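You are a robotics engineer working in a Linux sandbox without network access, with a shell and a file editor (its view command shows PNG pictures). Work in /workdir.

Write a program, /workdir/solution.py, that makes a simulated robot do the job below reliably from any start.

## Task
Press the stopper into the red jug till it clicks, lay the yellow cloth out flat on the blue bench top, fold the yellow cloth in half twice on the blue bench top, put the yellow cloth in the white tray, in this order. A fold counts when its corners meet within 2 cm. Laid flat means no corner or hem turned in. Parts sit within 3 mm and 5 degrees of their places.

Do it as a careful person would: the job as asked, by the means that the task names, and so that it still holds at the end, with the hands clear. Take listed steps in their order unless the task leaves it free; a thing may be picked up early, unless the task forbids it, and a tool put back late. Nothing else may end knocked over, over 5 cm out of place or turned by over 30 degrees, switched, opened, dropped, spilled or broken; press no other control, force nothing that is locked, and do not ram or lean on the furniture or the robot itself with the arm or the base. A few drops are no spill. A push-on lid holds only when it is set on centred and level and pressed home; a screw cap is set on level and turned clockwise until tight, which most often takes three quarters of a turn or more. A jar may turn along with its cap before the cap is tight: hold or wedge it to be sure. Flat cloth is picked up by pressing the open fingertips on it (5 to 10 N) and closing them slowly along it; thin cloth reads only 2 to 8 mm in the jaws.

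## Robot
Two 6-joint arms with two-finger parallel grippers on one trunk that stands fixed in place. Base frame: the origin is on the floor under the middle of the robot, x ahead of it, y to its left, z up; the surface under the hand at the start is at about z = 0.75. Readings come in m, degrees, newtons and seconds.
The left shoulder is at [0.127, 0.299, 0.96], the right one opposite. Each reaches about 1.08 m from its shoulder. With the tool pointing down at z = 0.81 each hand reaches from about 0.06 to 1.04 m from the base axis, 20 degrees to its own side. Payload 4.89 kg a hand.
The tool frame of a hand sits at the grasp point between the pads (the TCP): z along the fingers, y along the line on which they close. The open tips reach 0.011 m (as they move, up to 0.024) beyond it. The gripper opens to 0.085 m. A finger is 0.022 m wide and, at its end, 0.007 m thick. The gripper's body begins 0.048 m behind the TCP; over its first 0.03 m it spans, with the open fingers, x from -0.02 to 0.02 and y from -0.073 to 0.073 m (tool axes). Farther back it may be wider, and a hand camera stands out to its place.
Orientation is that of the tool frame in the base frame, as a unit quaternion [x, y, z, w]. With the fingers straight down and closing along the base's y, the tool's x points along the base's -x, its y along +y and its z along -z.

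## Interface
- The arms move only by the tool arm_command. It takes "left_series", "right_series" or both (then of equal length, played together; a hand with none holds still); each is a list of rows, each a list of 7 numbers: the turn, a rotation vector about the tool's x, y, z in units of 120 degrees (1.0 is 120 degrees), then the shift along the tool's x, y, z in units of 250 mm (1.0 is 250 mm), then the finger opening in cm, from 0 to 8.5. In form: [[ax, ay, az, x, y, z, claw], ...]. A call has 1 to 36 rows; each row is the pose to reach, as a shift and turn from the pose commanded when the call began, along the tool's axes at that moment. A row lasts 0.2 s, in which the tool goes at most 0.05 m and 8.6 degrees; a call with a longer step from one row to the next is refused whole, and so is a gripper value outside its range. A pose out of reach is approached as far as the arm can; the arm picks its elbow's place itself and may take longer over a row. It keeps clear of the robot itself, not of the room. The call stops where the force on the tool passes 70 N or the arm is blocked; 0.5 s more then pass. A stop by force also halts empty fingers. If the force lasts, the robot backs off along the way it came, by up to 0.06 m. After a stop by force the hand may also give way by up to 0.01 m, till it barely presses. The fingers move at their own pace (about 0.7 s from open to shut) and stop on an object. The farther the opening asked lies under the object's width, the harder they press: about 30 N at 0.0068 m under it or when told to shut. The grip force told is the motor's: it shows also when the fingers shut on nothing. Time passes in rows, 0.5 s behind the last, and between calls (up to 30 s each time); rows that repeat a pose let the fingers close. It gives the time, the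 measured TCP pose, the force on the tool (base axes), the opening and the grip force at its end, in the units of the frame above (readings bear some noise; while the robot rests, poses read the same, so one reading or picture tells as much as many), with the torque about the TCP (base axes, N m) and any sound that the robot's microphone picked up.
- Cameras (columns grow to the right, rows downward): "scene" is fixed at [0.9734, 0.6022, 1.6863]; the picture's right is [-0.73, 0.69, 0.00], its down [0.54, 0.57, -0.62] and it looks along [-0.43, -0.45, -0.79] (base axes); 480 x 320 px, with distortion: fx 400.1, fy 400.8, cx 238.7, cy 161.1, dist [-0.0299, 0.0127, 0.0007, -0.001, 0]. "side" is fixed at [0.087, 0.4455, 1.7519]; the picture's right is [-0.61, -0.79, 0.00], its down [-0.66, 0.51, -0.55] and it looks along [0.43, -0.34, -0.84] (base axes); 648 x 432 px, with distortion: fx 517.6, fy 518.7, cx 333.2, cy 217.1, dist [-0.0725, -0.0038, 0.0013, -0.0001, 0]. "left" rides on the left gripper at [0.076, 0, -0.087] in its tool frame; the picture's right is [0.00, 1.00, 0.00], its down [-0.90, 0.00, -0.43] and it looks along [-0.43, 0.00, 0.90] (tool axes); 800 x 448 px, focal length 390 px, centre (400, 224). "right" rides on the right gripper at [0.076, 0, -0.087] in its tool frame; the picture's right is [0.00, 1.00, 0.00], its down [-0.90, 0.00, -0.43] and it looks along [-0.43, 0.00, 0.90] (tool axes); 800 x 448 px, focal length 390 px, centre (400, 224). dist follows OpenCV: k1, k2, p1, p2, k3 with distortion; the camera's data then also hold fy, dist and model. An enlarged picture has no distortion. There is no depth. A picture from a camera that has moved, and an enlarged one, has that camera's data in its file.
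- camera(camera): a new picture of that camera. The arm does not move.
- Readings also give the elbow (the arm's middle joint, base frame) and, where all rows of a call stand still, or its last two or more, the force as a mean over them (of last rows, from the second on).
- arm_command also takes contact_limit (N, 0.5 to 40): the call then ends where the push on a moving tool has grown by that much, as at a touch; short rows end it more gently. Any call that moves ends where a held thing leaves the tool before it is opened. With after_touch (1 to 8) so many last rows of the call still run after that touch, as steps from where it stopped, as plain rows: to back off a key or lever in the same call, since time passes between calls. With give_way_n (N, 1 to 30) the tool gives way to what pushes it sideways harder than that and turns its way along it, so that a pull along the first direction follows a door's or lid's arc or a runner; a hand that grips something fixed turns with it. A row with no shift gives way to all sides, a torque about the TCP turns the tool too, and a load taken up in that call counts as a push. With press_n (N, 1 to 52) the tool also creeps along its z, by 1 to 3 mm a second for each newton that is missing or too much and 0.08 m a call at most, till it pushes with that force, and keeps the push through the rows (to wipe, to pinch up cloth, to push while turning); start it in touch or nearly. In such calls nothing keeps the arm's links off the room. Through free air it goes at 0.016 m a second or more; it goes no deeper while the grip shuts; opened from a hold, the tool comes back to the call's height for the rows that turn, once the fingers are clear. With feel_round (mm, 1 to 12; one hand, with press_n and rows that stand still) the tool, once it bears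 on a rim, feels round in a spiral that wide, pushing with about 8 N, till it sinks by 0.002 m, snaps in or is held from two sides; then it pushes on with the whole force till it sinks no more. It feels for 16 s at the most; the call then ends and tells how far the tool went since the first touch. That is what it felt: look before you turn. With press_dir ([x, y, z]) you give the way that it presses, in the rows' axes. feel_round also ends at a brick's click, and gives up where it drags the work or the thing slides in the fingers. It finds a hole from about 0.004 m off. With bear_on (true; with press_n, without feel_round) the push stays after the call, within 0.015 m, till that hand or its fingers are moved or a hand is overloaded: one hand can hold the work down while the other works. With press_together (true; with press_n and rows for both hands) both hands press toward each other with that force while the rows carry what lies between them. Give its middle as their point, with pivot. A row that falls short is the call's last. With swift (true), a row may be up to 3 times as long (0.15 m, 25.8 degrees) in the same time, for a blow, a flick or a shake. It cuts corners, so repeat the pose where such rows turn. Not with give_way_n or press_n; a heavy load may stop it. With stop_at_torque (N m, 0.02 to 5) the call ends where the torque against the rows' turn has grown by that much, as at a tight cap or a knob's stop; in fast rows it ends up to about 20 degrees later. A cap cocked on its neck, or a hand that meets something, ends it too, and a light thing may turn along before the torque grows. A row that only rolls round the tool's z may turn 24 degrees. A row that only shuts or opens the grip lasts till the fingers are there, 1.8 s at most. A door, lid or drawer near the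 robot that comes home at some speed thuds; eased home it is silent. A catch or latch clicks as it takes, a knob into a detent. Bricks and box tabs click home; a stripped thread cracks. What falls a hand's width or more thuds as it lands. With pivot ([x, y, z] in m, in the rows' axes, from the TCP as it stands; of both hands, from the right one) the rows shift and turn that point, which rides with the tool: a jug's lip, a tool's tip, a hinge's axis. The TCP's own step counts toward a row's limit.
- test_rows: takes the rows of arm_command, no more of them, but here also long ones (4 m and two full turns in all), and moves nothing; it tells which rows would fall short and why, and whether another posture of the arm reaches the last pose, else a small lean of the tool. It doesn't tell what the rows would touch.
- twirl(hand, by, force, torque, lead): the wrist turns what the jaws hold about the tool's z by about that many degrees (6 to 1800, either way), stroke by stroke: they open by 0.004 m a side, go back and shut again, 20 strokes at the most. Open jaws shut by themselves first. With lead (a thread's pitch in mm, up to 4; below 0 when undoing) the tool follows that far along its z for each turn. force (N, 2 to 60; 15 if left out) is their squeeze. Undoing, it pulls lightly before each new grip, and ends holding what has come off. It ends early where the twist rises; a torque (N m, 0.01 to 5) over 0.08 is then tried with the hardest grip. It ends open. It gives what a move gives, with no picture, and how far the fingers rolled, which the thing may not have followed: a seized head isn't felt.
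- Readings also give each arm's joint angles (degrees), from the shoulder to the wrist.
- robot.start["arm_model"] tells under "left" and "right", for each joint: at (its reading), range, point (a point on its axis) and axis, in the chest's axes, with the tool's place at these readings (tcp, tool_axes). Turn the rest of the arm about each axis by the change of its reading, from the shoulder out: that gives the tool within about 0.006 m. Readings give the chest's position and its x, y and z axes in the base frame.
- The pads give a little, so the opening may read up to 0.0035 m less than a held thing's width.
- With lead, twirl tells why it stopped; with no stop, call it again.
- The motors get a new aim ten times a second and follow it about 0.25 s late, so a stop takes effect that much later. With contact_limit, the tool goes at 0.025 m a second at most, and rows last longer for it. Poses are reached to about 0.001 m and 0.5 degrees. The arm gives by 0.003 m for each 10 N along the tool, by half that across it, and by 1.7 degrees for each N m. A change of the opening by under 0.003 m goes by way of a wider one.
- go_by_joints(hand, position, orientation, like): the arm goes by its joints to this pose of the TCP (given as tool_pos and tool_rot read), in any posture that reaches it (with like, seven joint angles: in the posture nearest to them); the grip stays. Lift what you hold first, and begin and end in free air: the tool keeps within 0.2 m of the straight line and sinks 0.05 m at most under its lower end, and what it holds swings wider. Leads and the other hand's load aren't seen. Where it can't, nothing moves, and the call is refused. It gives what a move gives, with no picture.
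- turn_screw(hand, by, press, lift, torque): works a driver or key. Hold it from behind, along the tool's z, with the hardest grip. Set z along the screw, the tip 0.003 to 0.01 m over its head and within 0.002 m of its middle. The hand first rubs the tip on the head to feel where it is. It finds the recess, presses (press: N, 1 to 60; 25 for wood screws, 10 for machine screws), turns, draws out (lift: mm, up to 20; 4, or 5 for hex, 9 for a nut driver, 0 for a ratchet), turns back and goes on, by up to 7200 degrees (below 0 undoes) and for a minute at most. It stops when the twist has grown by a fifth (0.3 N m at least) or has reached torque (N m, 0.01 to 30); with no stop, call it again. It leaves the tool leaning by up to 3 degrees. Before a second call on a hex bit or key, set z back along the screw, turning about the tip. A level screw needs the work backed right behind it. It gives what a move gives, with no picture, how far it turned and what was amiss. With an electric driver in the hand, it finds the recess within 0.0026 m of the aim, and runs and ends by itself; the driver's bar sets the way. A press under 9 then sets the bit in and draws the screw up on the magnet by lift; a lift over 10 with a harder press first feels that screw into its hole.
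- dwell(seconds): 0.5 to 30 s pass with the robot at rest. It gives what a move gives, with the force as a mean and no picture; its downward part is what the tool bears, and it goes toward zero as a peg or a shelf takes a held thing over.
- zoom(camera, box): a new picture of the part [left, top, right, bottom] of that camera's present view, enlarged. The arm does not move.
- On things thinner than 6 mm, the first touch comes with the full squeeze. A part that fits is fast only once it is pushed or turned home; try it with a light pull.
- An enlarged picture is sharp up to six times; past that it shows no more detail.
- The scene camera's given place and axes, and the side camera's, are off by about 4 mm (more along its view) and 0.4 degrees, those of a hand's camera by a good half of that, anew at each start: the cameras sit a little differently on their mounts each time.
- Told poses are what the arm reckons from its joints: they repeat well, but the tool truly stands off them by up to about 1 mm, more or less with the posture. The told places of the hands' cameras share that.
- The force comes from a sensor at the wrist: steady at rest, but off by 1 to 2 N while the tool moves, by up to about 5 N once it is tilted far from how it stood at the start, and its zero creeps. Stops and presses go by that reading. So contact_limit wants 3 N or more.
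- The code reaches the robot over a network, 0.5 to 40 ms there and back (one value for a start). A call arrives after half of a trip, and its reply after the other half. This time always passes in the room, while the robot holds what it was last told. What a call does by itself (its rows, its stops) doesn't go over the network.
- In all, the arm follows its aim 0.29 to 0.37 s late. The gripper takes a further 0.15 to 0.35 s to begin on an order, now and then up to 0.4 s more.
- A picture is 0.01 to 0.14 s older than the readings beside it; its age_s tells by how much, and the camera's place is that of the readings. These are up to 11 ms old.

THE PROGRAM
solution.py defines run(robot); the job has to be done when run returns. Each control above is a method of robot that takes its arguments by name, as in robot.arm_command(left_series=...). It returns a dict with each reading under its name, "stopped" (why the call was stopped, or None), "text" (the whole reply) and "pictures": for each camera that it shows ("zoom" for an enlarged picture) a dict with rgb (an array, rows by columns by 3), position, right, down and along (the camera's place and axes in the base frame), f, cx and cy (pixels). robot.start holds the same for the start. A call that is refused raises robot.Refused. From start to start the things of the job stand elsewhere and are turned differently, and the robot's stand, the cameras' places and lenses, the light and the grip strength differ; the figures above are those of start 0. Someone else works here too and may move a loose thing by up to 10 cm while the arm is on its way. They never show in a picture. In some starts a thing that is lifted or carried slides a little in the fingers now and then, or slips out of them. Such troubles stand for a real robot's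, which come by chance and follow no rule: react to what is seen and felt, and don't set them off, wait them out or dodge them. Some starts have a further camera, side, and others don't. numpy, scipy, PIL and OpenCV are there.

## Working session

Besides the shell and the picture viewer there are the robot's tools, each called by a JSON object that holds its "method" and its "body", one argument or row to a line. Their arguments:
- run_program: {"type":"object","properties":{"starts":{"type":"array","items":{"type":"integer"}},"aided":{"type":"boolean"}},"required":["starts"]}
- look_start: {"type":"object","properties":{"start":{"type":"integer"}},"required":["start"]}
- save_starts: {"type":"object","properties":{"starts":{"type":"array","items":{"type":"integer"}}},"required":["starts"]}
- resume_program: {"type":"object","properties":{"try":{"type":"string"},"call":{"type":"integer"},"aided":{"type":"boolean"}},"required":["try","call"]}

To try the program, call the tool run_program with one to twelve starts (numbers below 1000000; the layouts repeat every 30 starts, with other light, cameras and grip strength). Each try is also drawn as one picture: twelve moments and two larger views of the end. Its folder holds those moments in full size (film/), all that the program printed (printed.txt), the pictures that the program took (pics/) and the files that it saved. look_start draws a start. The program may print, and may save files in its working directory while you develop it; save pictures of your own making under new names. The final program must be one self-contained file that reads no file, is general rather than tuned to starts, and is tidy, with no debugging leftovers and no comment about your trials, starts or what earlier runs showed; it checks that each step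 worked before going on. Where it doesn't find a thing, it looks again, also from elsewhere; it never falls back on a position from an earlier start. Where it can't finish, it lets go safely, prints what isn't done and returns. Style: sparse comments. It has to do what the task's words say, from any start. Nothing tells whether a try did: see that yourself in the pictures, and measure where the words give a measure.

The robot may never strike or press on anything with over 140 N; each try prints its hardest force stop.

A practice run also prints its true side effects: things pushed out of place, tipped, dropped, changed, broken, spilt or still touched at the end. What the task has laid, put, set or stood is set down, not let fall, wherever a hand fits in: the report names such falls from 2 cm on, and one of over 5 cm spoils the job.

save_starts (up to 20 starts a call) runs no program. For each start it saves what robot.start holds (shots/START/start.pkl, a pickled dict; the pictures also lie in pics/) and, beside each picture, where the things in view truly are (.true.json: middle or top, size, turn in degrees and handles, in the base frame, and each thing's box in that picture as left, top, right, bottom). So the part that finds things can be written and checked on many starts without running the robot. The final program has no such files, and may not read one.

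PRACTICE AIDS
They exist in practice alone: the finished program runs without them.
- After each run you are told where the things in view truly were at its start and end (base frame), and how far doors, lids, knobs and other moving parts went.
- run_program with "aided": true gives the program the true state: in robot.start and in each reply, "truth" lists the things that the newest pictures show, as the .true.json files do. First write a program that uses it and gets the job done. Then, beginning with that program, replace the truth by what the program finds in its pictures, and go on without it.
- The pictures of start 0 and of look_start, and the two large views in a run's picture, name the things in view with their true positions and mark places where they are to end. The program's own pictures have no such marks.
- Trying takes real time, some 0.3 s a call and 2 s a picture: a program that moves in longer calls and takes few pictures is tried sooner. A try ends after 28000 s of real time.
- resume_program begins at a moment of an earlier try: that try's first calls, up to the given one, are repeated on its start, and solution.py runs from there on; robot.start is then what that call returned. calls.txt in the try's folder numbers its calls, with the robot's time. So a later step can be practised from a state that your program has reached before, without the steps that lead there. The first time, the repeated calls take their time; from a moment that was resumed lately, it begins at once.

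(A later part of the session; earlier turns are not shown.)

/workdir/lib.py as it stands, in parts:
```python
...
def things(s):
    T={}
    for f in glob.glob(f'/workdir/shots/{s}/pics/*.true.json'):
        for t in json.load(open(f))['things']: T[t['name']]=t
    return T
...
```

```bash
cd /workdir && cat src/cloth.py src/flat.py
```

```text
TOUCH_Z = BENCH_Z + 0.025
JAWS = 4.0
WIDE = 8.5
SIGN = {"left": 1, "right": -1}
AHEAD = np.array([1.0, 0.0])


def touch_z(jaws):
    """The height of the tool when fingertips this far apart rest on the bench."""
    return TOUCH_Z - 0.011 * (jaws / 8.5) ** 2


class ClothHands(JugWork):
    """Ways to see, pinch, hang and slide the cloth."""

    def __init__(self, robot):
        super().__init__(robot)
        self.cloth = None

    def choose_site(self):
        self.edge = self.bench[0, 0]
        self.tray_side = self.tray[0][1] + self.tray[1].max()
        self.site = np.array([max(self.edge + 0.045, 0.5) + SIDE / 2, max(self.tray_side + 0.26, -0.02)])

    def view(self, middle, hand="left", half=0.32, z=1.2):
        other = HANDS[hand == "left"]
        p = self.within_reach(hand, at(middle + [-0.29 * (z - BENCH_Z), 0.02 * SIGN[hand]], z), 0)
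        self.travel({hand: (p, (0, 0, 0), 8.5), other: self.aside(other)})
        cams = [self.look(hand)]
        shape = Outline(cams, middle, half, self.bench)
        for pitch in (16, -16):
            if not shape.found or ((shape.points[shape.cut, 0] - p[0] - 0.05) * pitch > 0).any():
                leg = {hand: (self.within_reach(hand, p + [0.0016 * pitch, 0, 0.0017 * pitch], (0, pitch)), (0, pitch)), "rest": 1}
                if self.safe(self.plan([leg])):
                    self.go(leg)
                    cams.append(self.look(hand))
                    shape = Outline(cams, middle, half, self.bench)
        self.log("view", shape.area / SIDE ** 2, shape.found and (shape.whole, shape.middle))
        save(f"view{self.ncall:03d}", cams)
        return shape

    def see_cloth(self, hand="left"):
        def anywhere(cam):
            shape = Outline(cam, self.bench.mean(0), (self.bench[1] - self.bench[0]) / 2, self.bench, 0.002)
            return shape.middle if shape.area > 0.006 else None

        for again in (True, True, False):
            if self.cloth is None:
                self.cloth, self.views = self.search(anywhere, "yellow cloth"), []
            shape = self.view(self.cloth, hand)
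            off = norm(shape.middle - self.cloth) if shape.found else 1
            self.cloth = shape.middle if shape.found else None
            if shape.found and (off < (0.09 if shape.whole else 0.03) or not again):
                return shape
        raise Failed("the yellow cloth was not found")

    def best_yaw(self, hand, axis, turn=0.0):
        """Of the yaws that close the fingers along this axis, the one that suits the wrist now and after the turn."""
        best = -35 * SIGN[hand]
        options = wrap(bearing(axis) - 90, 180) + np.array([-180, 0, 180])
        return min(options, key=lambda y: abs(y + turn - best) + 3 * max(abs(y - best) - 120, 0))

    def closer(self, hand, grip):
        """The grip, set right by a look from just above it; None if the cloth is not there."""
        cam = self.look(hand)
        save(f"hover{self.ncall:03d}{hand}", cam)
        shape = Outline(cam.centre_on_fingers(), grip["edge"], 0.08, self.bench, 0.0005)
        if not shape.found or norm(shape.nearest(grip["edge"]) - grip["edge"]) > 0.02:
            self.log("not there", hand)
            return None
        if "out" in grip:
            near = shape.points[norm(shape.points - grip["edge"]) < 0.028] - grip["edge"]
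            self.log("spine off", np.median(near @ grip["out"]))
            xy = grip["xy"] + np.median(near @ grip["out"]) * grip["out"]
            if "beside" in grip:
                axis = heading(grip["yaw"] + 90)
                off = shape.stripe(xy, axis, -grip["out"])
                self.log("stripe", hand, off, grip["beside"] @ axis)
                if off is not None:
                    xy = xy + axis * off + grip["beside"]
            return dict(grip, xy=xy)
        if "hem" in grip:
            tips = [i for i in shape.tips() if norm(shape.points[i] - grip["edge"]) < 0.015]
            if tips:
                new = shape.grip(max(tips, key=shape.cornerness), grip["hem"], True)
                if norm(new["xy"] - grip["xy"]) < 0.015:
                    return dict(grip, xy=new["xy"])
        return grip

    def holding(self, hands):
        return [h for h in hands if self.gap(h) > 0.0009]

    def hover(self, grips, jaws=JAWS):
        return {h: (at(g["xy"], TOUCH_Z + 0.07), (g["yaw"], 0, g.get("roll", 0)), jaws) for h, g in grips.items()}

    def lower(self, grips, jaws=JAWS):
        return [{h: (at(g["xy"], TOUCH_Z + 0.03),) for h, g in grips.items()},
                {"step": 0.012, **{h: (at(g["xy"], touch_z(jaws) + 0.007),) for h, g in grips.items()}}]

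    def gather(self, grips, jaws, press):
        """Presses the open fingertips on the cloth and closes them along it."""
        settle = [{"rows": 4, **{h: () for h in grips}}]
        for claw in np.linspace(jaws, 0, 2 if jaws <= JAWS else 5)[1:]:
            self.go(*settle, {"rows": 2, "ease": True, **{h: (None, None, claw) for h in grips}}, press_n=press)
            settle = []

    def pinch(self, grips, jaws=JAWS, press=9):
        """Pinches the cloth up at these places; lets go again unless every hand has it."""
        self.travel(self.hover(grips, jaws))
        fine = {h: self.closer(h, g) for h, g in grips.items()}
        if None in fine.values():
            return False
        grips = fine if self.safe(self.plan(self.lower(fine, jaws))) else grips
        self.go(*self.lower(grips, jaws))
        self.gather(grips, jaws, press)
        for _ in range(2):
            stuck = {h: g for h, g in grips.items() if self.gap(h) > 0.007 and self.now[h + "_gripper_force"] > 20}
            if stuck and jaws == WIDE:
                self.log("REP stuck", [self.gap(h) for h in grips])
                self.go({"rows": 4, **{h: (self.pos(h) + 0.002 * UP, None, 5.0) for h in stuck}})
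                self.go(self.lower(stuck, 5.0)[1])
                self.gather(stuck, 5.0, press)
        for less in (6, 3):
            if any(self.now[h + "_gripper_force"] < 5 for h in grips):
                self.go({h: (None, None, 0.55 if self.gap(h) < 0.004 and less < 6 else 0.0) for h in grips},
                        {"rows": 2, **{h: (None, None, 0.0) for h in grips}}, press_n=less)
        self.log("pinched", [(self.gap(h), self.now[h + "_gripper_force"]) for h in grips])
        self.go({"step": 0.015, **{h: (self.pos(h) + 0.04 * UP,) for h in grips}})
        self.log("lifted", [(self.gap(h), self.now[h + "_gripper_force"]) for h in grips], self.now["stopped"])
        if len(self.holding(grips)) == len(grips):
            return True
        self.go({"step": 0.015, **{h: (at(g["xy"], TOUCH_Z + 0.005),) for h, g in grips.items()}})
        self.release(grips)
        return False

    def release(self, hands, jaws=JAWS, near=None):
        self.go({h: (None, None, jaws) for h in hands}, near=near)
        self.go({"step": 0.02, **{h: (self.pos(h) - self.rot(h).apply([0, 0, 0.06]),) for h in hands}}, near=near)

    def carry(self, *legs, **options):
        """Goes on to the last leg's end also if the cloth slips from a hand on the way."""
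        if self.go(*legs, **options)["stopped"]:
            self.log("stopped", self.now["stopped"])
            self.go(legs[-1], **options)

    def drape(self, grips, middle, along, way, drop, height=0.03):
        """Legs that hang the cloth between both hands, and a function for those that lay it down along the way."""
        line = grips["left"]["xy"] - grips["right"]["xy"]
        mid, turn = grips["right"]["xy"] + line / 2, wrap(bearing(along) - bearing(line))
        width = norm(line) - 0.01
        end = middle + way * (drop / 2 - 0.01)
        hang, top = end - way * (drop + 0.055), TOUCH_Z + drop + 0.028
        final = {h: g["yaw"] + turn + g.get("twist", 0) for h, g in grips.items()}
        pitch = 30 * np.clip((hang[0] + abs(along[0]) * width / 2 + 0.4 * (top - 1.1) - 0.7) / 0.15, 0, 1)
        rise = []
        for t in (0.25, 0.5, 0.75, 1):
            c, half = mid + (hang - mid) * t * t, turned(unit(line), turn * t) * width / 2
            z = TOUCH_Z + 0.04 + (top - TOUCH_Z - 0.04) * min(1, 1.4 * t)
            rise.append({h: (at(c + s * half, z), (grips[h]["yaw"] + (final[h] - grips[h]["yaw"]) * t, pitch * min(1, 1.6 * t)))
                         for h, s in SIGN.items()})

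        def lay(width, shift=0.0):
            def both(xy, z, pitch):
                return {h: (at(xy + along * (s * width / 2 + shift), z), (final[h], pitch)) for h, s in SIGN.items()}

            last = 150 * max(end[0] - 0.84, 0)
            return [both(hang, top, pitch), both(end - 0.015 * way, TOUCH_Z + max(height, 0.025), last),
                    dict(both(end, TOUCH_Z + height, last), step=0.012)]

        return rise, lay, width

    def can_drape(self, grips, rise, legs, jaws=JAWS):
        shut = {h: (None, None, 0.0) for h in grips}
        leave = {h: (legs[-1][h][0] + [0.01, 0, 0.07], None, JAWS) for h in grips}
        return self.route(self.hover(grips, jaws), self.lower(grips, jaws) + [shut] + rise + legs + [leave])

    def stretch(self, widest=0.43):
        """Draws the hands apart till the cloth is taut; how far apart they then are."""
        line = self.pos("left") - self.pos("right")
        extra = unit(line) * (widest - norm(line)) / 2
        legs = {h: (self.pos(h) + s * extra,) for h, s in SIGN.items()}
        tension = (self.force("right") - self.force("left")) @ unit(line) / 2
        if len(self.holding(HANDS)) == 2 and tension < 2 and norm(line) < widest and self.safe(self.plan([legs])):
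            self.go(legs, step=0.005, contact_limit=3)
        self.log("taut", norm(self.pos("left") - self.pos("right")))
        return norm(self.pos("left") - self.pos("right"))

    def rub(self, strokes, jaws, press=4):
        """Presses the fingertips on the cloth and slides them through these strokes, each a list of {hand: (xy, yaw)}."""
        def pose(step, lift):
            return {h: (at(xy, lift[h] + touch_z(jaws[h])), yaw, jaws[h]) for h, (xy, yaw) in step.items()}

        first, last = strokes[0][0], strokes[-1][-1]
        level = {z: dict.fromkeys(first, z) for z in (0, 0.004, 0.05)}
        sketch = [pose(step, level[0]) for stroke in strokes for step in stroke[::3] + stroke[-1:]]
        legs = self.route(pose(first, level[0.05]), sketch + [pose(last, level[0.05])])
        if legs is None:
            return False
        self.go(*legs)
        self.go(pose(first, level[0.004]), step=0.012)
        self.go({"rows": 4, **{h: () for h in first}}, press_n=press)
        for stroke in strokes:
            for i in range(0, len(stroke), 30):
                lift = {h: self.pos(h)[2] - touch_z(jaws[h]) for h in first}
                self.play(self.plan([pose(step, lift) for step in stroke[i:i + 30]]), press_n=press)
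            self.log("rubbed", self.now["stopped"])
        self.go({h: (self.pos(h) + 0.05 * UP,) for h in first}, step=0.02)
        return True

    def slide(self, stations, radius, jaws=6.0):
        """Slides the cloth under both hands. A station is the point between them and the bearing from right to left."""
        strokes = []
        for (c0, a0), (c1, a1) in zip(stations, stations[1:]):
            n = int(np.ceil(max(abs(a1 - a0) / 4, norm(c1 - c0) / 0.012, 1)))
            path = [(c0 + (c1 - c0) * t, a0 + (a1 - a0) * t) for t in np.linspace(0, 1, n + 1)]
            strokes.append([{h: (c + s * radius * heading(a), a - 90 - 90 * s) for h, s in SIGN.items()} for c, a in path])
        return self.rub(strokes, dict.fromkeys(HANDS, jaws))


class Spreading(ClothHands):
    """Gets the cloth flat: hangs it from its corners till it is roughly open, then tidies it on the bench."""

    def __init__(self, robot):
        super().__init__(robot)
        self.chance = np.random.default_rng(0)
        self.hints, self.trailing = [], None

    def trail(self, shape):
        """Lifts the cloth by one tip and draws it out along the bench."""
        rated = {i: -0.3 for i in np.flatnonzero(shape.angle(0.03) < 178)[::15]}
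        rated.update({i: shape.cornerness(i) for i in shape.tips()})
        order = sorted(rated, key=lambda i: rated[i] + self.chance.uniform(0, 0.2), reverse=True)
        for i, hand in ((i, h) for i in order for h in HANDS):
            inward, side = shape.inward(i), SIGN[hand]
            grip = dict(edge=shape.points[i], xy=shape.points[i] + 0.033 * inward, yaw=self.best_yaw(hand, inward))
            end = self.within_reach(hand, at(self.site + [-0.02, -0.13 * side], TOUCH_Z + 0.06), 0)
            start = self.within_reach(hand, at(end[:2] + [0, 0.45 if hand == "left" else -0.3], 1.19), 0)
            legs = [{hand: (self.within_reach(hand, at(grip["xy"], 1.1), grip["yaw"]),)}, {hand: (start, 0)},
                    {hand: (at(end, TOUCH_Z + 0.006),), "step": 0.03}]
            other = HANDS[hand == "left"]
            way = self.route({other: self.aside(other), **self.hover({hand: grip})}, self.lower({hand: grip}) + legs)
            if way:
                break
        else:
            return False
        self.log("trail", hand, grip["xy"], rated[i])
        self.go(*way)
        if not self.pinch({hand: grip}):
            return False
        self.carry(*legs)
        self.release([hand])
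        self.hints, self.trailing, self.cloth = [(end[:2], rated[i])], np.array([0.0, side]), self.site
        return True

    def pairs(self, shape, doubt):
        """Pairs of outline points, the likeliest neighbouring corners first."""
        tips = shape.tips()
        rated = {i: -0.1 for i in np.flatnonzero(shape.angle(0.03) < 178)[::12] if not shape.cut[i]}
        rated.update({i: shape.cornerness(i) for i in tips})
        if len(tips):
            for xy, sure in self.hints:
                i = min(tips, key=lambda i: norm(shape.points[i] - xy))
                if norm(shape.points[i] - xy) < 0.06:
                    rated[i] = 0.7 * max(rated[i], sure)
            if self.trailing is not None:
                i = max(tips, key=lambda i: shape.points[i] @ self.trailing)
                rated[i] = max(rated[i], 0.7)
        pairs = []
        luck = {i: self.chance.uniform(0, doubt) for i in rated}
        for i, j in ((i, j) for i in rated for j in rated if i < j):
            d = norm(shape.points[i] - shape.points[j])
            fresh = 0 if self.trailing is None else ((shape.points[i] + shape.points[j]) / 2 - shape.middle) @ self.trailing
            if 0.15 < d < 0.48:
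                fit = 4 * max(SIDE - 0.02 - d, 0) + min(30 * max(d - SIDE - 0.02, 0), 1.5)
                pairs.append((rated[i] + rated[j] + rated[i] * rated[j] - fit + luck[i] + luck[j]
                              + fresh * (8 if shape.area > 0.7 * SIDE ** 2 else 2), i, j))
        return [(i, j, rated[i], rated[j]) if shape.points[i, 1] > shape.points[j, 1] else (j, i, rated[j], rated[i])
                for _, i, j in sorted(pairs, reverse=True)]

    def spread(self, shape, doubt):
        """Hangs the cloth from two corners and lays it down so that the held hem is not turned over."""
        for i, j, *sure in self.pairs(shape, doubt)[:30]:
            line = unit(shape.points[i] - shape.points[j])
            grips = {"left": shape.grip(i, -line), "right": shape.grip(j, line)}
            turn = wrap(90 - bearing(grips["left"]["xy"] - grips["right"]["xy"]))
            lies = 0
            for h, g in grips.items():
                g["twist"] = wrap(-turn - bearing(g["axis"]), 180) * (1 if "hem" in g else 0.5)
                g["yaw"] = self.best_yaw(h, g["axis"], turn + g["twist"])
                lies += turned(g["axis"], turn)[0] * (2 if "hem" in g else 1)
            way = -AHEAD if lies > 0 else AHEAD
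            rise, lay, width = self.drape(grips, self.site + 0.025 * way, heading(90), way, SIDE - CELL)
            if self.can_drape(grips, rise, lay(width)):
                break
        else:
            return False
        self.log("spread", way, shape.points[i], shape.points[j], np.round(sure, 2), ["hem" in g for g in grips.values()])
        if not self.pinch(grips):
            return False
        self.carry(*rise[:-1], dict(rise[-1], rest=3))
        taut = self.stretch() - 0.008
        legs = lay(taut, max(0, self.tray_side + 0.08 + taut / 2 - self.site[1]))
        self.carry(*(legs if self.safe(self.plan(legs)) else lay(width)), step=0.03)
        self.hints = [(self.pos(h)[:2] + 0.03 * way, c) for h, c in zip(HANDS, sure)]
        self.trailing, self.cloth = -way, self.site
        self.log("laid", [(self.gap(h), self.now[h + "_gripper_force"]) for h in grips])
        self.release(HANDS)
        return True

    def smooth(self, shape, way, length=0.065):
        """Presses on the two corners that lie this way and slides the cloth along, which draws out what is tucked under behind."""
        side = max(shape.sides(), key=lambda s: s.out @ way)
        along = turned(side.out, 90) * np.sign(side.out[0])
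        middle = side.middle - 0.045 * side.out
        radius = min(shape.reach(middle, along), shape.reach(middle, -along)) - 0.03
        self.log("smooth", side.out, radius)
        return radius > 0.07 and self.slide([(middle, bearing(along)), (middle + length * side.out, bearing(along))], radius)

    def swivel(self, shape, turn):
        """Turns the cloth on the bench and brings it just clear of the front edge."""
        middle = shape.quad().mean(0)
        goal = np.array([max(self.edge + 0.035 - turned(shape.points - middle, turn)[:, 0].min(), 0.6), self.site[1]])
        self.log("swivel", turn)
        for line in 90 - turn / 2 + np.array([0, 15, -15]):
            radius = min(shape.reach(middle, heading(line)), shape.reach(middle, -heading(line)), 0.18) - 0.035
            if radius > 0.07 and self.slide([(middle, line), (goal, line + turn)], radius):
                self.cloth = goal
                return True
        return False

    def comb(self, shape, side, over=0.1):
        """Slides this side out over the bench's front edge and back, so that what is tucked in there falls open."""
        along = turned(side.out, -90)
        middle, line = side.middle - (over + 0.05) * side.out, bearing(along)
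        middle = middle + along * (shape.reach(middle, along) - shape.reach(middle, -along)) / 2
        radius = min(shape.reach(middle, along) - 0.035, 0.13)
        hidden = SIDE - min(s.length for s in shape.sides() if abs(s.out @ side.out) < 0.5)
        ready = np.array([self.edge + over + 0.09, self.site[1]])
        back = ready + np.clip(hidden, 0.02, 0.08) * AHEAD
        self.log("comb", side.out, radius)
        if radius > 0.07 and self.slide([(middle, line), (ready, 90), (ready - 0.14 * AHEAD, 90), (back, 90)], radius):
            self.cloth = back
            return True
        return False

    def widen(self, shape, k):
        """Presses near both ends of the short side k and draws the hands apart, which pulls out a ridge."""
        side, opposite = shape.sides()[k], shape.sides()[k - 2]
        middle = side.middle - side.out * (0.15 if opposite.length < side.length + 0.008 else 0.07)
        for line in sorted(bearing(side.out) + np.array([90, -90]), key=lambda a: abs(wrap(a - 90))):
            line = 90 + wrap(line - 90)
            ends = {h: middle + s * heading(line) * (shape.reach(middle, s * heading(line)) - 0.025) for h, s in SIGN.items()}
            stroke = [{h: (ends[h] + s * d * heading(line), line - 90 - 90 * s) for h, s in SIGN.items()}
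                      for d in np.linspace(0, (SIDE - side.length) / 2, 5)]
            if self.rub([stroke], dict.fromkeys(HANDS, WIDE), 3):
                self.log("widen", line, side.length)
                return True
        return False

    def iron(self, shape, corner):
        """Presses the fingertips by a cupped corner and opens them along its diagonal."""
        inward, tip = unit(shape.middle - corner), shape.nearest(corner)
        xy = tip + inward * max(norm(tip - corner) + 0.015, 0.035)
        for hand in HANDS[::1 if corner[1] > shape.middle[1] else -1]:
            other, touch = HANDS[hand == "left"], {hand: (at(xy, touch_z(1.0) + 0.004),), "step": 0.012}
            way = self.route({hand: (at(xy, TOUCH_Z + 0.05), self.best_yaw(hand, inward), 1.0), other: self.aside(other)},
                             [touch, {hand: (None, None, 5.5)}])
            if way:
                self.log("iron", corner)
                self.go(*way, touch)
                self.go({"rows": 4, hand: ()}, {"rows": 4, "ease": True, hand: (None, None, 5.5)}, press_n=4)
                self.move(hand, self.pos(hand) + 0.05 * UP, step=0.02)
                return True
        return False

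    def tidy(self, shape):
        """Works on one flaw after another; the cloth's outline once it is flat, else None."""
        wound, target, tried = 0.0, None, []

        def times(work, way):
            return sum(w == work and abs(wrap(bearing(way) - wound - d)) < 40 for w, d in tried)

        def note(work, way):
            tried.append((work, bearing(way) - wound))

        if self.trailing is not None and self.trailing[0] and self.smooth(shape, self.trailing):
            shape = self.see_cloth()
        self.hints, self.trailing = [], None
        for _ in range(20):
            if shape.area < 0.6 * SIDE ** 2:
                return None
            sides = shape.sides()
            flaws = [max(s.ragged + 0.005, shape.tucked(s) + 0.003, s.missing, sides[k - 3].missing, SIDE - 0.05 - sides[k - 1].length)
                     for k, s in enumerate(sides)]
            rough = [k for k in range(4) if flaws[k] > 0.016 and times("comb", sides[k].out) < 2]
            cupped = [s.start for k, s in enumerate(sides) if times("iron", s.start - shape.middle) < 1
                      and shape.sharpness(s.start) < 0.45 and s.missing < 0.03
                      and (s.missing < 0.016 or times("comb", s.out) + times("comb", sides[k - 1].out))]
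            short = [k for k, s in enumerate(sides) if s.length < SIDE - 0.014 and not times("widen", s.out)]
            self.log("flat?", *(f"{bearing(s.out):.0f}:{s.length * 1000:.0f} r{s.ragged * 1000:.0f} t{shape.tucked(s) * 1000:.0f} |m{s.missing * 1000:.0f} q{shape.sharpness(s.start):.1f}|" for s in sides))
            if target is None and rough and all(norm(shape.nearest(c) - c) < 0.016 for c in cupped):
                k = max(rough, key=lambda k: flaws[k] * 0.3 ** times("comb", sides[k].out) * (1 - 0.1 * sides[k].out[0]))
                target = bearing(sides[k].out) - wound
            if target is not None:
                side = max(sides, key=lambda s: s.out @ heading(target + wound))
                turn = wrap(180 - bearing(side.out))
                if abs(turn) <= 40:
                    note("comb", side.out)
                    wound, target = wound + turn * self.comb(shape, side), None
                elif self.swivel(shape, np.clip(turn, -90, 90)):
                    wound += np.clip(turn, -90, 90)
                else:
                    return None
            elif not inside(shape.points, self.bench, 0.008).all():
                self.swivel(shape, 0)
            elif cupped:
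                if self.iron(shape, cupped[0]):
                    note("iron", cupped[0] - shape.middle)
                else:
                    wound += 90 * self.swivel(shape, 90)
            elif short:
                k = min(short, key=lambda k: sides[k].length)
                if self.widen(shape, k):
                    note("widen", sides[k].out)
                else:
                    wound += 90 * self.swivel(shape, 90)
            else:
                return shape if shape.whole and max(flaws) <= 0.016 and min(s.length for s in sides) > SIDE - 0.022 else None
            shape = self.see_cloth()
        return None

    def lay_flat(self, tries=25):
        best, doubt = 0, 0.1
        for _ in range(tries):
            try:
                shape = self.see_cloth()
                if shape.area > 0.68 * SIDE ** 2:
                    shape = self.tidy(shape)
                    if shape:
                        return shape
                    shape, best = self.see_cloth(), 0
                doubt = 0.1 if shape.area > best + 0.05 * SIDE ** 2 else min(doubt + 0.2, 0.9)
                best = max(0.95 * best, shape.area)
                heaped = shape.area < 0.4 * SIDE ** 2 and (self.trailing is None or doubt > 0.6 and self.trailing[0])
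                if heaped and self.trail(shape) or self.spread(shape, doubt):
                    continue
                self.log("no spread")
                if shape.area < 0.5 * SIDE ** 2 and doubt > 0.4:
                    self.trail(self.see_cloth())
            except Unsafe:
                self.log("UNSAFE", self.why)
                self.let_go()
        raise Failed("the cloth could not be laid flat")

    def let_go(self):
        """Lowers what the hands hold onto the bench and draws them back."""
        hands = [h for h in self.holding(HANDS) if self.claw[h] < 1]
        if hands:
            self.play(self.plan([{h: (at(self.pos(h), TOUCH_Z + 0.02), self.attitude(h)[0]) for h in hands}], 0.03), contact_limit=10)
        self.play(self.plan([{h: (None, None, max(self.claw[h], JAWS)) for h in HANDS},
                             {h: (at(self.pos(h), max(self.pos(h)[2], TOUCH_Z + 0.08)),) for h in HANDS}], 0.03))
```

```bash
cd /workdir && cat src/dbg.py src/e14.py src/e2.py exp.py sum.sh tidy.py zm.py t30.py t31.py
```

```text
import time as _time, pickle as _pickle, json as _json
_T0 = _time.time()
def truth(reply, name):
    for x in reply.get("truth") or []:
        if x["name"] == name: return x
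def save(name, cams):
    one = lambda cam: dict(rgb=cam.rgb, position=cam.pos, right=cam.R[0], down=cam.R[1], along=cam.R[2], f=cam.K[0,0], fy=cam.K[1,1], cx=cam.K[0,2], cy=cam.K[1,2], dist=cam.dist, jaws=cam.jaws)
    _pickle.dump([one(c) for c in cams] if isinstance(cams, list) else one(cams), open(name + ".pkl", "wb"))
np.set_printoptions(precision=4, suppress=True, linewidth=200)
def _log(self, *a):
    with open("log.txt", "a") as f:
        print(f"[{self.now['time']:.1f} {_time.time()-_T0:.0f}s c{self.ncall}]", *a, file=f)
Body.log = _log
Body.ncall = 0
_call = Body.call
def _call2(self, name, **args):
    r = _call(self, name, **args)
    self.ncall += 1
    extra = [l for l in r["text"].split("\n") if not l.startswith(("left_", "right_", "chest", "time", "left joints", "right joints"))]
    with open("log.txt", "a") as f:
        if name in ("camera", "zoom"):
            print(f"      c{self.ncall} {name} {args}", file=f)
        else:
            hs = [h for h in HANDS if h + "_series" in args]
            print(f"      c{self.ncall} t{r['time']:.1f}", {k: v for k, v in args.items() if "series" not in k}, *[f"{h[0]}:{len(args[h+'_series'])} p{self.pos(h)} a{angles(self.rot(h)).round(0)} f{self.force(h)} g{self.gap(h)} {r[h+'_gripper_force']}" for h in hs], [e[:170] for e in extra] or "", file=f)
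    if r.get("truth"):
        with open("truth.jsonl", "a") as f: print(_json.dumps(dict(call=self.ncall, name=name, truth=r["truth"])), file=f)
    return r
Body.call = _call2
def guarded(f):
    def run(robot):
        import traceback
        try: f(robot)
        except Exception:
            open("log.txt", "a").write(traceback.format_exc()); print("EXC")
    return run
def resumed(robot, layout):
    st = _pickle.load(open(f"/workdir/shots/{layout}/start.pkl", "rb"))
    class R:
        start = st
        Refused = robot.Refused
        def __getattr__(self, k): return getattr(robot, k)
    b = Job(R())
    b.now = robot.start
    b.claw = {h: min(round(b.gap(h) * 100, 1), 8.5) if b.gap(h) > 0.01 else 0.0 for h in HANDS}
    return b

def corners(b):
    t = truth(b.now, "yellow cloth")
    return np.array(t["own_corners"]) if t else np.zeros((4, 3))
def _snap(b, name, half=0.2):
    p = (b.pos("left") + b.pos("right")) / 2 - 0.07 * UP if norm(b.pos("left") - b.pos("right")) < 0.4 else min((b.pos(h) for h in HANDS), key=lambda p: p[2]) - 0.05 * UP
    cam = Cam(b.robot.start["pictures"]["scene"]); u, v = cam.project(p); r = cam.K[0, 0] * half / norm(p - cam.pos)
    box = [max(u - r, 0), max(v - r * .8, 0), min(u + r, cam.w), min(v + r * .8, cam.h)]
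    if box[2] - box[0] > 20 and box[3] - box[1] > 20: save(f"zoom{b.ncall:03d}{name}", b.zoom("scene", box))
    b.log(name, "spread", spread_mm(b), corners(b).ravel(), [b.pos(h) for h in HANDS], [b.gap(h) for h in HANDS])
Body.snap = _snap
def setup(robot, layout, jug):
    b = resumed(robot, layout)
    T = {}
    import glob
    for f in glob.glob(f'/workdir/shots/{layout}/pics/*.true.json'):
        for t in _json.load(open(f))['things']: T[t['name']] = t
    c = np.array(T['blue bench top']['top'][:2]); b.bench = np.array([c - [.345, .605], c + [.345, .605]])
    b.tray = (c + [-.13, -.32], np.array([.115, .115]), 0.0, True); b.jug = np.array(jug); b.stoppered = True
    b.choose_site(); b.cloth = b.site
    return b

def spread_mm(b):
    C = corners(b); return round(1000 * norm(C[:, None] - C[None]).max())

def report(b, name, way=None):
    C = corners(b); way = b.spine if way is None else way
    D = C[:, :2] - C[:, :2].mean(0)
    b.log("REP", name, "spread", spread_mm(b), " ".join(f"({-d @ way * 1000:+.0f},{d @ turned(way, 90) * 1000:+.0f},z{(c[2] - .75) * 1000:.0f})" for d, c in zip(D, C)))

def hung(b, name):
    b.look("scene"); C = corners(b); L, R = b.pos("left"), b.pos("right"); u = unit((L - R)[:2]); m = (L + R) / 2
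    b.log("REP", name, " ".join(f"({(c - m)[:2] @ turned(u, -90) * 1000:+.0f},{(c - m)[:2] @ u * 1000:+.0f},z{(c[2] - m[2]) * 1000:.0f})" for c in C), f"w{norm(L - R) * 1000:.0f}", b.force("left").round(1))

def sides_true(b, name):
    C = corners(b); b.log("REP", name, (1000 * norm(C - np.roll(C, -1, 0))).round(), (1000 * C[:, 2] - 750).round(), truth(b.now, "yellow cloth")["lies_open"])

def corner_zooms(b, name, ks=range(4)):
    cam = b.look("left"); C = corners(b); sides_true(b, name)
    for k in ks:
        u, v = cam.project(C[k] + 0.02 * unit(C.mean(0) - C[k])); u, v = np.clip(u, 45, 755), np.clip(v, 36, 412)
        save(f"zoom{b.ncall:03d}{name}c{k}", b.zoom("left", [u - 45, v - 36, u + 45, v + 36]))

def closeups(b, shape, name, hand="left"):
    try:
        b.travel({hand: (at(shape.middle + [-0.02, 0], BENCH_Z + 0.2), 0, 8.5)})
        save(f"close{b.ncall + 1:03d}{name}", b.look(hand)); report(b, name)
    except Unsafe: pass

def _rays(self, px):
    px = np.asarray(px, float)
    n = cv2.undistortPoints(px.reshape(-1, 1, 2) + 0.5, self.K, self.dist).reshape(-1, 2)
    d = np.c_[n, np.ones(len(n))] @ self.R
    return (d / np.linalg.norm(d, axis=1, keepdims=True)).reshape(px.shape[:-1] + (3,))
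Cam.rays = _rays
def _on_plane(self, px, z):
    d = self.rays(px)
    return self.pos + d * ((z - self.pos[2]) / d[..., 2])[..., None]
Cam.on_plane = _on_plane

def pics(b, n):
    if n in V["pics"]:
        for h in HANDS: save(f"zoom{h[0]}{b.ncall:03d}{n}", b.zoom(h, [200, 130, 600, 430]))

import glob as _glob
exec(open("/workdir/exp.py").read())
def run_no():
    return max([BASE] + [int(d.split("/")[-1][:3]) for d in _glob.glob("/workdir/runs/*") if _glob.glob(d + "/log.txt") and "ENDED" in open(d + "/log.txt").read()]) + 1
@guarded
def run(robot):
    n = run_no()
    b = setup(robot, LAYOUT, JUG)
    try:
        V.update(QUEUE[n])
        b.log("REP", n, QUEUE[n])
        b.claw = dict(left=8.5, right=8.5)
        shape = Outline([Cam(p, 8.5) for p in _pickle.load(open(VIEW, "rb"))], np.array(AT), 0.32, b.bench)
        b.look("scene"); b.log("REP start", corners(b).ravel())
        shape = b.halve(shape, lambda s: True)
        if V.get("twice"):
            b.is_neat(shape, SIDE, 0); save(f"zoomm{b.ncall:03d}strip", b.zoom("left", [200, 60, 600, 360])); shape = b.halve(shape, lambda s: True)
        b.is_neat(shape, HALF, 0)
        b.travel({"left": (at(b.cloth + [-0.02, 0], BENCH_Z + 0.2), 0, 8.5), "right": b.aside("right")})
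        save(f"zoomm{b.ncall:03d}end", b.zoom("left", [220, 30, 580, 300])); b.look("left"); report(b, "pack", -AHEAD)
    except Unsafe:
        b.log("REP unsafe", b.why); raise
    finally:
        b.log("ENDED")

Body.why = None
run = guarded(run)
BASE=87
LAYOUT, JUG, SPINE, VIEW, AT = 23, (0.55, 0.58), (-0.3, -0.95), "/workdir/runs/072_start53/view176.pkl", (0.68, 0.034)
QUEUE = {83: dict(jaws=6.8, hem=0.0, spine=0.0, inset=0.006, lean_hem=35, lean_spine=35)}
QUEUE={84:dict()}
QUEUE={85:dict(pics=("grip","laid","open"))}
QUEUE={86:dict(variants=[(0.025,45,-0.008,-0.028,0.004,0.004),(0.025,45,-0.008,-0.028,0.016,0.016),(0.025,60,-0.006,-0.024,0.008,0.008),(0.017,45,-0.003,-0.02,0.008,0.008)])}
QUEUE={88:dict(pics=("grip","laid","open"))}
cd /workdir; for d in runs/$1*; do echo "== $d"; grep -E '^\[[^]]*\] (REP|neat|REDO|UNSAFE|FAILED|STOW|STOPP|PARK|DONE|no fold|stopped|not there)' $d/log.txt | sed 's/np.float64//g; s/array//g; s/  */ /g; s/\([0-9]\.[0-9]\{4\}\)[0-9]*/\1/g; s/ [0-9]*s c/ c/' | cut -c1-200; grep -A30 Traceback $d/log.txt | tail -5 | cut -c1-300; done
import ast, re, sys
names = "base see shape arm body jug cloth flat fold".split()
src = "".join(open(f"/workdir/src/{n}.py").read() for n in names)
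DEBUG = ("self.log(", "job.log(", "save(", "hung(", "pics(", "report(", "closeups(", "sides_true(", "self.why =")
out = [l for l in src.split("\n") if not l.strip().startswith(DEBUG) and not l.rstrip().endswith("# dbg")]
text = "\n".join(out)
tree = ast.parse(text)
for f in ast.walk(tree):
    if isinstance(f, ast.FunctionDef):
        st = {n.id for n in ast.walk(f) if isinstance(n, ast.Name) and isinstance(n.ctx, ast.Store)} | {a.arg for a in f.args.args}
        ld = {n.id for n in ast.walk(f) if isinstance(n, ast.Name) and isinstance(n.ctx, ast.Load)}
        if st - ld - {"_", "self"}: print("unused in", f.name, st - ld - {"_", "self"})
        if len(re.findall(r"\b" + f.name + r"\b", text)) < 2 and f.name != "run": print("unused def", f.name)
for n in tree.body:
    if isinstance(n, ast.Assign):
        for t in ast.walk(n.targets[0]):
            if isinstance(t, ast.Name) and len(re.findall(r"\b" + t.id + r"\b", text)) < 2: print("unused const", t.id)
open("/workdir/solution.py", "w").write(text)
print(len(out), "lines; longest", max(map(len, out)))
from lib import *
fs=[f for r in sys.argv[1].split(',') for f in sorted(glob.glob('runs/'+r+'*/zoom*.pkl'))]
mont([load(f).rgb for f in fs],int(sys.argv[2]),w=int(sys.argv[3]),labels=[f[5:8]+' '+os.path.basename(f)[4:-4] for f in fs])
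import re,glob,sys
from lib import *
for d in sorted(sum((glob.glob('runs/'+p+'*') for p in sys.argv[1:]),[])):
    T=truths(d); ev=[(int(m[1]),m[2]) for l in open(d+'/log.txt') if (m:=re.match(r'\[\S+ \S+ c(\d+)\] (.*)',l))]
    at_=lambda c: np.array(T[max(k for k in T if k<=c)]['own_corners'])*1000
    out=[]
    for c,t in ev:
        w=t.split()[0]
        if w=='view' and float(t.split()[1])>0.62:
            C=at_(c); out.append('['+' '.join('%d'%(z-750) for z in C[:,2])+'|%d]'%norm(C-np.roll(C,1,0)).min())
        elif w=='view': out.append('.')
        elif w in('spread','trail','smooth','comb','iron','widen','swivel'): out.append(w[:2].upper())
        elif w=='fold': out.append('FOLD')
        elif w=='neat?':
            C=at_(c); D=norm(C[:,None]-C[None]); out.append('e%d'%(min(max(D[0,1],D[2,3]),max(D[0,3],D[1,2])) if D.max()>200 else D.max()))
        elif w=='REDO': out.append('REDO\n     ')
    print(d[5:],' '.join(out).replace('. ',''))
from lib import *
for n in "body jug cloth".split(): exec(open(f'/workdir/src/{n}.py').read())
class R: start=start(23)
b=ClothHands(R())
for yaws in ((-90,90),(90,-90)):
  for half in (0.066,0.15):
    print('yaws',yaws,'half',half)
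    for x in (0.33,0.4,0.53,0.62,0.68,0.72,0.76,0.80,0.84):
        ok=[]
        for lean in range(-60,61,5):
            q={}
            for (h,s),yaw in zip(SIGN.items(),yaws):
                p=np.array([x,0.03+s*half,0.759])-down(yaw,lean).apply([0,0,.025])
                q[h]=b.solve(h,p,(yaw,lean))
            if any(v is None for v in q.values()): ok.append('.'); continue
            a,c=(b.arms[h].spheres(q[h],2) for h in HANDS)
            g=(norm(a[:,None,:3]-c[None,:,:3])-a[:,None,3]-c[None,:,3]).min()
            ok.append('#' if g>0.016 else 'x')
        print(x,''.join(ok[:12]),ok[12],''.join(ok[13:]))
print(sorted(round(things(s)['blue bench top']['top'][0]-.345,2) for s in range(30)))
```

```bash
cd /workdir && cat src/e16.py; grep -h "REP\|test_rows" runs/087*/log.txt | cut -c1-330 | head -30; sh sum.sh 088
```

```text
def splayed(s, lean, roll):
    return Rotation.from_euler("YXZ", [-lean, -s * roll, -90 * s], degrees=True) * Rotation.from_quat([0, 1, 0, 0])
@guarded
def run(robot):
    b = Job(robot); b.bench = np.array([[0.33, -0.62], [1.02, 0.58]])
    for h, s in SIGN.items():
        o = HANDS[h == "left"]
        b.play(b.plan([{o: (np.array([0.5, -0.5 * s, 1.1]), 0), h: (np.array([0.5, 0.1 * s, 1.05]), -90 * s)}]))
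        for roll in (0, 20, 35):
            for y in (0.0, 0.06, 0.14, 0.24):
                out = []
                for x in (0.33, 0.38, 0.43):
                    lo = None
                    leans = (0, 20, 25, 30, 35, 40, 45, 50, 55)
                    poses = [(np.array([x - 0.03, s * y, 0.725]) + np.insert(heading(l), 1, 0) * 0.03 - splayed(s, l, roll).apply([0, 0, 0.019]), (-90 * s, l, -s * roll), 6.0) for l in leans]
                    r = robot.test_rows(**{h + "_series": b.rows(h, poses)})
                    out.append(r["text"])
                    b.log("REP", h, roll, y, x, r["text"].replace("\n", " ")[:260])
        if h == "left": continue
[3.2 2s c1] REP left 0 0.0 0.33 left hand would fall short: row 9 (row 9: the arm would meet the robot's body; short by 0.002 m and 4.0 degrees; no clear posture reaches the last pose from here; it does with the tool turned by [0.0, 15.0, 0.0] degrees about the base axes)
[3.2 2s c1] REP left 0 0.0 0.38 left hand would fall short: row 9 (row 9: the arm would meet the robot's body; short by 0.003 m and 4.0 degrees; no clear posture reaches the last pose from here; it does with the tool turned by [0.0, 15.0, 0.0] degrees about the base axes)
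[3.2 2s c1] REP left 0 0.0 0.43 left hand would fall short: row 9 (row 9: the arm would meet the robot's body; short by 0.004 m and 6.0 degrees; no clear posture reaches the last pose from here; it does with the tool turned by [0.0, 15.0, 0.0] degrees about the base axes)
[3.2 2s c1] REP left 0 0.06 0.33 left hand would fall short: row 9 (row 9: the arm would meet the robot's body; short by 0.003 m and 6.0 degrees; no clear posture reaches the last pose from here; it does with the tool turned by [0.0, 15.0, 0.0] degrees about the base axes)
[3.2 2s c1] REP left 0 0.06 0.38 left hand would fall short: row 9 (row 9: the arm would meet the robot's body; short by 0.003 m and 6.0 degrees; no clear posture reaches the last pose from here; it does with the tool turned by [0.0, 15.0, 0.0] degrees about the base axes)
[3.2 2s c1] REP left 0 0.06 0.43 left hand would fall short: row 9 (row 9: the arm would meet the robot's body; short by 0.004 m and 7.0 degrees; no clear posture reaches the last pose from here; it does with the tool turned by [0.0, 15.0, 0.0] degrees about the base axes)
[3.2 2s c1] REP left 0 0.14 0.33 left hand would fall short: row 8, 9 (row 8: the arm would meet the robot's body; short by 0.002 m and 4.0 degrees; no clear posture reaches the last pose from here; it does with the tool turned by [0.0, 15.0, 0.0] degrees about the base axes)
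[3.2 2s c1] REP left 0 0.14 0.38 left hand would fall short: row 9 (row 9: the arm would meet the robot's body; short by 0.004 m and 8.0 degrees; no clear posture reaches the last pose from here; it does with the tool turned by [0.0, 15.0, 0.0] degrees about the base axes)
[3.2 2s c1] REP left 0 0.14 0.43 left hand would fall short: row 8, 9 (row 8: the arm would meet the robot's body; short by 0.002 m and 4.0 degrees; no clear posture reaches the last pose from here; it does with the tool turned by [0.0, 15.0, 0.0] degrees about the base axes)
[3.2 3s c1] REP left 0 0.24 0.33 left hand would fall short: row 2, 3, 4, 5, 6, 7, 8, 9 (row 2: the arm would meet the robot's body; short by 0.006 m and 9.0 degrees; no clear posture reaches the last pose from here; it does with the tool turned by [0.0, 15.0, 0.0] degrees about the base axes
[3.2 3s c1] REP left 0 0.24 0.38 left hand would fall short: row 4, 5, 6, 7, 8, 9 (row 4: the arm would meet the robot's body; short by 0.002 m and 3.0 degrees; another posture of the arm reaches the last pose)
[3.2 3s c1] REP left 0 0.24 0.43 left hand would fall short: row 7, 8, 9 (row 7: the arm would meet the robot's body; short by 0.003 m and 5.0 degrees; another posture of the arm reaches the last pose)
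[3.2 3s c1] REP left 20 0.0 0.33 left hand would fall short: row 7, 8, 9 (row 7: the arm would meet the robot's body; short by 0.003 m and 4.0 degrees; no clear posture reaches the last pose from here; it does with the tool turned by [4.0, 14.0, -3.0] degrees about the base axes)
[3.2 3s c1] REP left 20 0.0 0.38 left hand would fall short: row 7, 8, 9 (row 7: the arm would meet the robot's body; short by 0.003 m and 5.0 degrees; no clear posture reaches the last pose from here; it does with the tool turned by [4.0, 14.0, -3.0] degrees about the base axes)
[3.2 3s c1] REP left 20 0.0 0.43 left hand would fall short: row 8, 9 (row 8: the arm would meet the robot's body; short by 0.004 m and 6.0 degrees; no clear posture reaches the last pose from here; it does with the tool turned by [4.0, 14.0, -3.0] degrees about the base axes)
[3.2 3s c1] REP left 20 0.06 0.33 left hand would fall short: row 7, 8, 9 (row 7: the arm would meet the robot's body; short by 0.003 m and 5.0 degrees; no clear posture reaches the last pose from here; it does with the tool turned by [4.0, 14.0, -3.0] degrees about the base axes)
[3.2 3s c1] REP left 20 0.06 0.38 left hand would fall short: row 7, 8, 9 (row 7: the arm would meet the robot's body; short by 0.003 m and 5.0 degrees; no clear posture reaches the last pose from here; it does with the tool turned by [4.0, 14.0, -3.0] degrees about the base axes)
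[3.2 4s c1] REP left 20 0.06 0.43 left hand would fall short: row 8, 9 (row 8: the arm would meet the robot's body; short by 0.004 m and 7.0 degrees; no clear posture reaches the last pose from here; it does with the tool turned by [4.0, 14.0, -3.0] degrees about the base axes)
[3.2 4s c1] REP left 20 0.14 0.33 left hand would fall short: row 3, 4, 5, 6, 7, 8, 9 (row 3: the arm would meet the robot's body; short by 0.004 m and 7.0 degrees; another posture of the arm reaches the last pose)
[3.2 4s c1] REP left 20 0.14 0.38 left hand would fall short: row 6, 7, 8, 9 (row 6: the arm would meet the robot's body; short by 0.005 m and 8.0 degrees; another posture of the arm reaches the last pose)
[3.2 4s c1] REP left 20 0.14 0.43 left hand would fall short: row 8, 9 (row 8: the arm would meet the robot's body; short by 0.004 m and 8.0 degrees; another posture of the arm reaches the last pose)
[3.2 4s c1] REP left 20 0.24 0.33 left hand would fall short: row 2, 3, 4, 5, 6, 7, 8, 9 (row 2: the arm would meet the robot's body; short by 0.012 m and 19.0 degrees; no clear posture reaches the last pose from here; it does with the tool turned by [18.0, 20.0, 13.0] degrees about the base a
[3.2 4s c1] REP left 20 0.24 0.38 left hand would fall short: row 2, 3, 4, 5, 6, 7, 8, 9 (row 2: the arm would meet the robot's body; short by 0.005 m and 9.0 degrees; no clear posture reaches the last pose from here; it does with the tool turned by [8.0, 28.0, -6.0] degrees about the base axe
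[3.2 4s c1] REP left 20 0.24 0.43 left hand would fall short: row 5, 6, 7, 8, 9 (row 5: the arm would meet the robot's body; short by 0.004 m and 7.0 degrees; no clear posture reaches the last pose from here; it does with the tool turned by [9.0, 0.0, 12.0] degrees about the base axes)
[3.2 5s c1] REP left 35 0.0 0.33 left hand would fall short: row 5, 6, 7, 8, 9 (row 5: the arm would meet the robot's body; short by 0.004 m and 7.0 degrees; no clear posture reaches the last pose from here; it does with the tool turned by [-9.0, 0.0, -12.0] degrees about the base axes)
[3.2 5s c1] REP left 35 0.0 0.38 left hand would fall short: row 6, 7, 8, 9 (row 6: the arm would meet the robot's body; short by 0.004 m and 7.0 degrees; no clear posture reaches the last pose from here; it does with the tool turned by [-9.0, 0.0, -12.0] degrees about the base axes)
[3.2 5s c1] REP left 35 0.0 0.43 left hand would fall short: row 8, 9 (row 8: the arm would meet the robot's body; short by 0.003 m and 4.0 degrees; no clear posture reaches the last pose from here; it does with the tool turned by [7.0, 12.0, -5.0] degrees about the base axes)
[3.2 5s c1] REP left 35 0.06 0.33 left hand would fall short: row 4, 5, 6, 7, 8, 9 (row 4: the arm would meet the robot's body; short by 0.002 m and 3.0 degrees; another posture of the arm reaches the last pose)
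[3.2 5s c1] REP left 35 0.06 0.38 left hand would fall short: row 6, 7, 8, 9 (row 6: the arm would meet the robot's body; short by 0.004 m and 8.0 degrees; another posture of the arm reaches the last pose)
[3.2 5s c1] REP left 35 0.06 0.43 left hand would fall short: row 7, 8, 9 (row 7: the arm would meet the robot's body; short by 0.002 m and 3.0 degrees; no clear posture reaches the last pose from here; it does with the tool turned by [7.0, 12.0, -5.0] degrees about the base axes)
== runs/088_start53
[375.1 c0] REP 88 {'pics': ('grip', 'laid', 'open')}
[375.1 c1] REP start [0.547 0.169 0.755 0.547 0.167 0.754 0.855 0.056 0.751 0.856 0.057 0.759]
[401.8 c15] REP corner left [0.455 0.1188] [(-0.0019), (-0.0024)] [0.454 0.118 0.739 0.455 0.118 0.739 0.784 0.118 0.751 0.783 0.12 0.76 ]
[401.8 c16] REP corner right [ 0.455 -0.0488] [(0.0015), (-0.0064)] [0.454 0.118 0.739 0.455 0.118 0.739 0.784 0.118 0.751 0.783 0.12 0.76 ]
[401.8 c16] REP edges 0.48 [(0.0030), (0.0040)]
[407.2 c17] REP gripped [(0.0019, 27.6), (0.0019, 27.4)] {'left': ([0.477, 0.098]), 'right': ([ 0.4735, -0.024 ])} [0.462 0.113 0.782 0.463 0.114 0.781 0.784 0.118 0.751 0.783 0.12 0.76 ]
[410.2 c21] REP top [0.0019, 0.0019] (+1,+76,z-4) (+0,+78,z-4) (+159,+71,z-149) (+160,+71,z-141) w123 [-1.2 0.8 0.2]
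[410.2 c22] REP corner left [0.7829 0.1233] [(0.0045), (-0.0059)] [0.626 0.115 0.896 0.625 0.116 0.896 0.784 0.118 0.751 0.785 0.118 0.759]
[410.2 c23] REP corner right [ 0.7991 -0.044 ] [(-0.0079), (-0.0074)] [0.626 0.115 0.896 0.625 0.116 0.896 0.784 0.118 0.751 0.785 0.118 0.759]
[413.5 c26] REP laid [0.772 0.117 0.781 0.771 0.118 0.78 0.797 0.117 0.751 0.797 0.119 0.765]
[421.4 c32] neat? -107:170/1/3 -18:170/1/2 73:173/2/3 163:171/1/4
[421.4 c32] REP seen spread 11 (+0,-1,z5) (-5,+0,z6) (-1,+1,z1) (+6,-1,z5)
[424.3 c35] REP pack spread 11 (+0,-1,z5) (-5,+0,z6) (-1,+1,z1) (+6,-1,z5)
```

```bash
cd /workdir && cat lib.py | head -40; python3 -c "
from lib import *
for s in range(30):
    T=things(s); print(s, np.round(T['blue bench top']['top'][:2],3), round(T['blue bench top']['top'][0]-.345,2), np.round(T['white tray'].get('middle',T['white tray'].get('top'))[:2],3), T['white tray'].get('turn'), np.round(T['red jug'].get('middle',T['red jug'].get('top'))[:2],3))
"
```

```text
import pickle, cv2, numpy as np, glob, json, os, sys
exec(open('/workdir/src/base.py').read()); exec(open('/workdir/src/arm.py').read())
exec(open("/workdir/src/see.py").read()); exec(open("/workdir/src/shape.py").read())
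def load(p):
    d=pickle.load(open(p,'rb'))
    one=lambda d: Cam(d, d.get('jaws', 8.5 if d['rgb'].shape[1]==800 and abs(d['f']-390)<20 else None))
    return [one(x) for x in d] if isinstance(d,list) else one(d)
np.set_printoptions(precision=3,suppress=True,linewidth=200)
def start(s): return pickle.load(open(f'/workdir/shots/{s}/start.pkl','rb'))
def things(s):
    T={}
    for f in glob.glob(f'/workdir/shots/{s}/pics/*.true.json'):
        for t in json.load(open(f))['things']: T[t['name']]=t
    return T
def tri(cs,ps):
    A=np.zeros((3,3));b=np.zeros(3)
    for c,p in zip(cs,ps):
        r=c.rays(np.array(p,float)); M=np.eye(3)-np.outer(r,r); A+=M;b+=M@c.pos
    return np.linalg.solve(A,b)
def mont(ims, cols, out='/workdir/v/a.jpg', w=None, labels=None):
    ims=[i if i.ndim==3 else np.dstack([i]*3) for i in ims]
    if w: ims=[cv2.resize(i,(w,int(i.shape[0]*w/i.shape[1])),interpolation=cv2.INTER_AREA if i.shape[1]>w else cv2.INTER_CUBIC) for i in ims]
    H=max(i.shape[0] for i in ims); W=max(i.shape[1] for i in ims)
    rows=(len(ims)+cols-1)//cols
    M=np.zeros((rows*H,cols*W,3),np.uint8)
    for k,i in enumerate(ims):
        i=np.ascontiguousarray(i).copy()
        if labels: cv2.putText(i,str(labels[k]),(4,16),0,0.5,(255,255,255),1,cv2.LINE_AA)
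        M[k//cols*H:k//cols*H+i.shape[0],k%cols*W:k%cols*W+i.shape[1]]=i
    cv2.imwrite(out,M[:,:,::-1],[cv2.IMWRITE_JPEG_QUALITY,90])
def truths(d):
    T={}
    for l in open(d+'/truth.jsonl'):
        r=json.loads(l)
        for t in r['truth']:
            if t['name']=='yellow cloth' and 'own_corners' in t: T[r['call']]=t
    return T
def _rays(self, px):
    px = np.asarray(px, float)
    n = cv2.undistortPoints(px.reshape(-1, 1, 2) + 0.5, self.K, self.dist).reshape(-1, 2)Traceback (most recent call last):
  File "<string>", line 4, in <module>
    T=things(s); print(s, np.round(T['blue bench top']['top'][:2],3), round(T['blue bench top']['top'][0]-.345,2), np.round(T['white tray'].get('middle',T['white tray'].get('top'))[:2],3), T['white tray'].get('turn'), np.round(T['red jug'].get('middle',T['red jug'].get('top'))[:2],3))
                                                                                                                            ~~~~~~~~~~~~~~~~~~~~~~~~~~~~~~~~~~~~~~~~~~~~~~~~~~~~~~~~^^^^
TypeError: 'NoneType' object is not subscriptable
```

```bash
cd /workdir && python3 -c "
from lib import *
T=things(0); print(T['white tray'], T['red jug'])
for s in range(30):
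    T=things(s); c=T['blue bench top']['top']; print(s, round(c[0]-.345,2), round(c[1],3), end=' | ')
"; grep -h "tray (" runs/0[5-7]*/log.txt | head -8 | cut -c1-250
```

```text
[559.6 933s c259] tray (array([ 0.543, -0.343]), array([0.119, 0.119]), 0.0, np.False_) (array([ 0.543, -0.342]), array([0.119, 0.12 ]), 0.0, np.True_)
[561.0 935s c261] tray (array([ 0.543, -0.343]), array([0.119, 0.119]), 0.0, np.False_) (array([ 0.543, -0.343]), array([0.119, 0.12 ]), 0.0, np.True_)
[562.4 936s c263] tray (array([ 0.543, -0.343]), array([0.119, 0.119]), 0.0, np.False_) (array([ 0.543, -0.343]), array([0.119, 0.12 ]), 0.0, np.True_)
[1117.4 2475s c500] tray (array([ 0.543, -0.343]), array([0.119, 0.119]), 0.0, np.False_) (array([ 0.543, -0.343]), array([0.119, 0.12 ]), 0.0, np.True_)
[1118.8 2477s c502] tray (array([ 0.543, -0.343]), array([0.119, 0.119]), 0.0, np.False_) (array([ 0.543, -0.343]), array([0.119, 0.12 ]), 0.0, np.True_)
[1120.2 2480s c504] tray (array([ 0.543, -0.343]), array([0.119, 0.119]), 0.0, np.False_) (array([ 0.543, -0.343]), array([0.119, 0.12 ]), 0.0, np.True_)
[318.8 551s c151] tray (array([ 0.593, -0.345]), array([0.12, 0.12]), 0.0, np.False_) (array([ 0.593, -0.346]), array([0.12 , 0.121]), 0.0, np.False_)
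[320.2 553s c153] tray (array([ 0.593, -0.345]), array([0.12, 0.12]), 0.0, np.False_) (array([ 0.593, -0.345]), array([0.12 , 0.121]), 0.0, np.False_)Traceback (most recent call last):
  File "<string>", line 3, in <module>
    T=things(0); print(T['white tray'], T['red jug'])
                                        ~^^^^^^^^^^^
KeyError: 'red jug'
```

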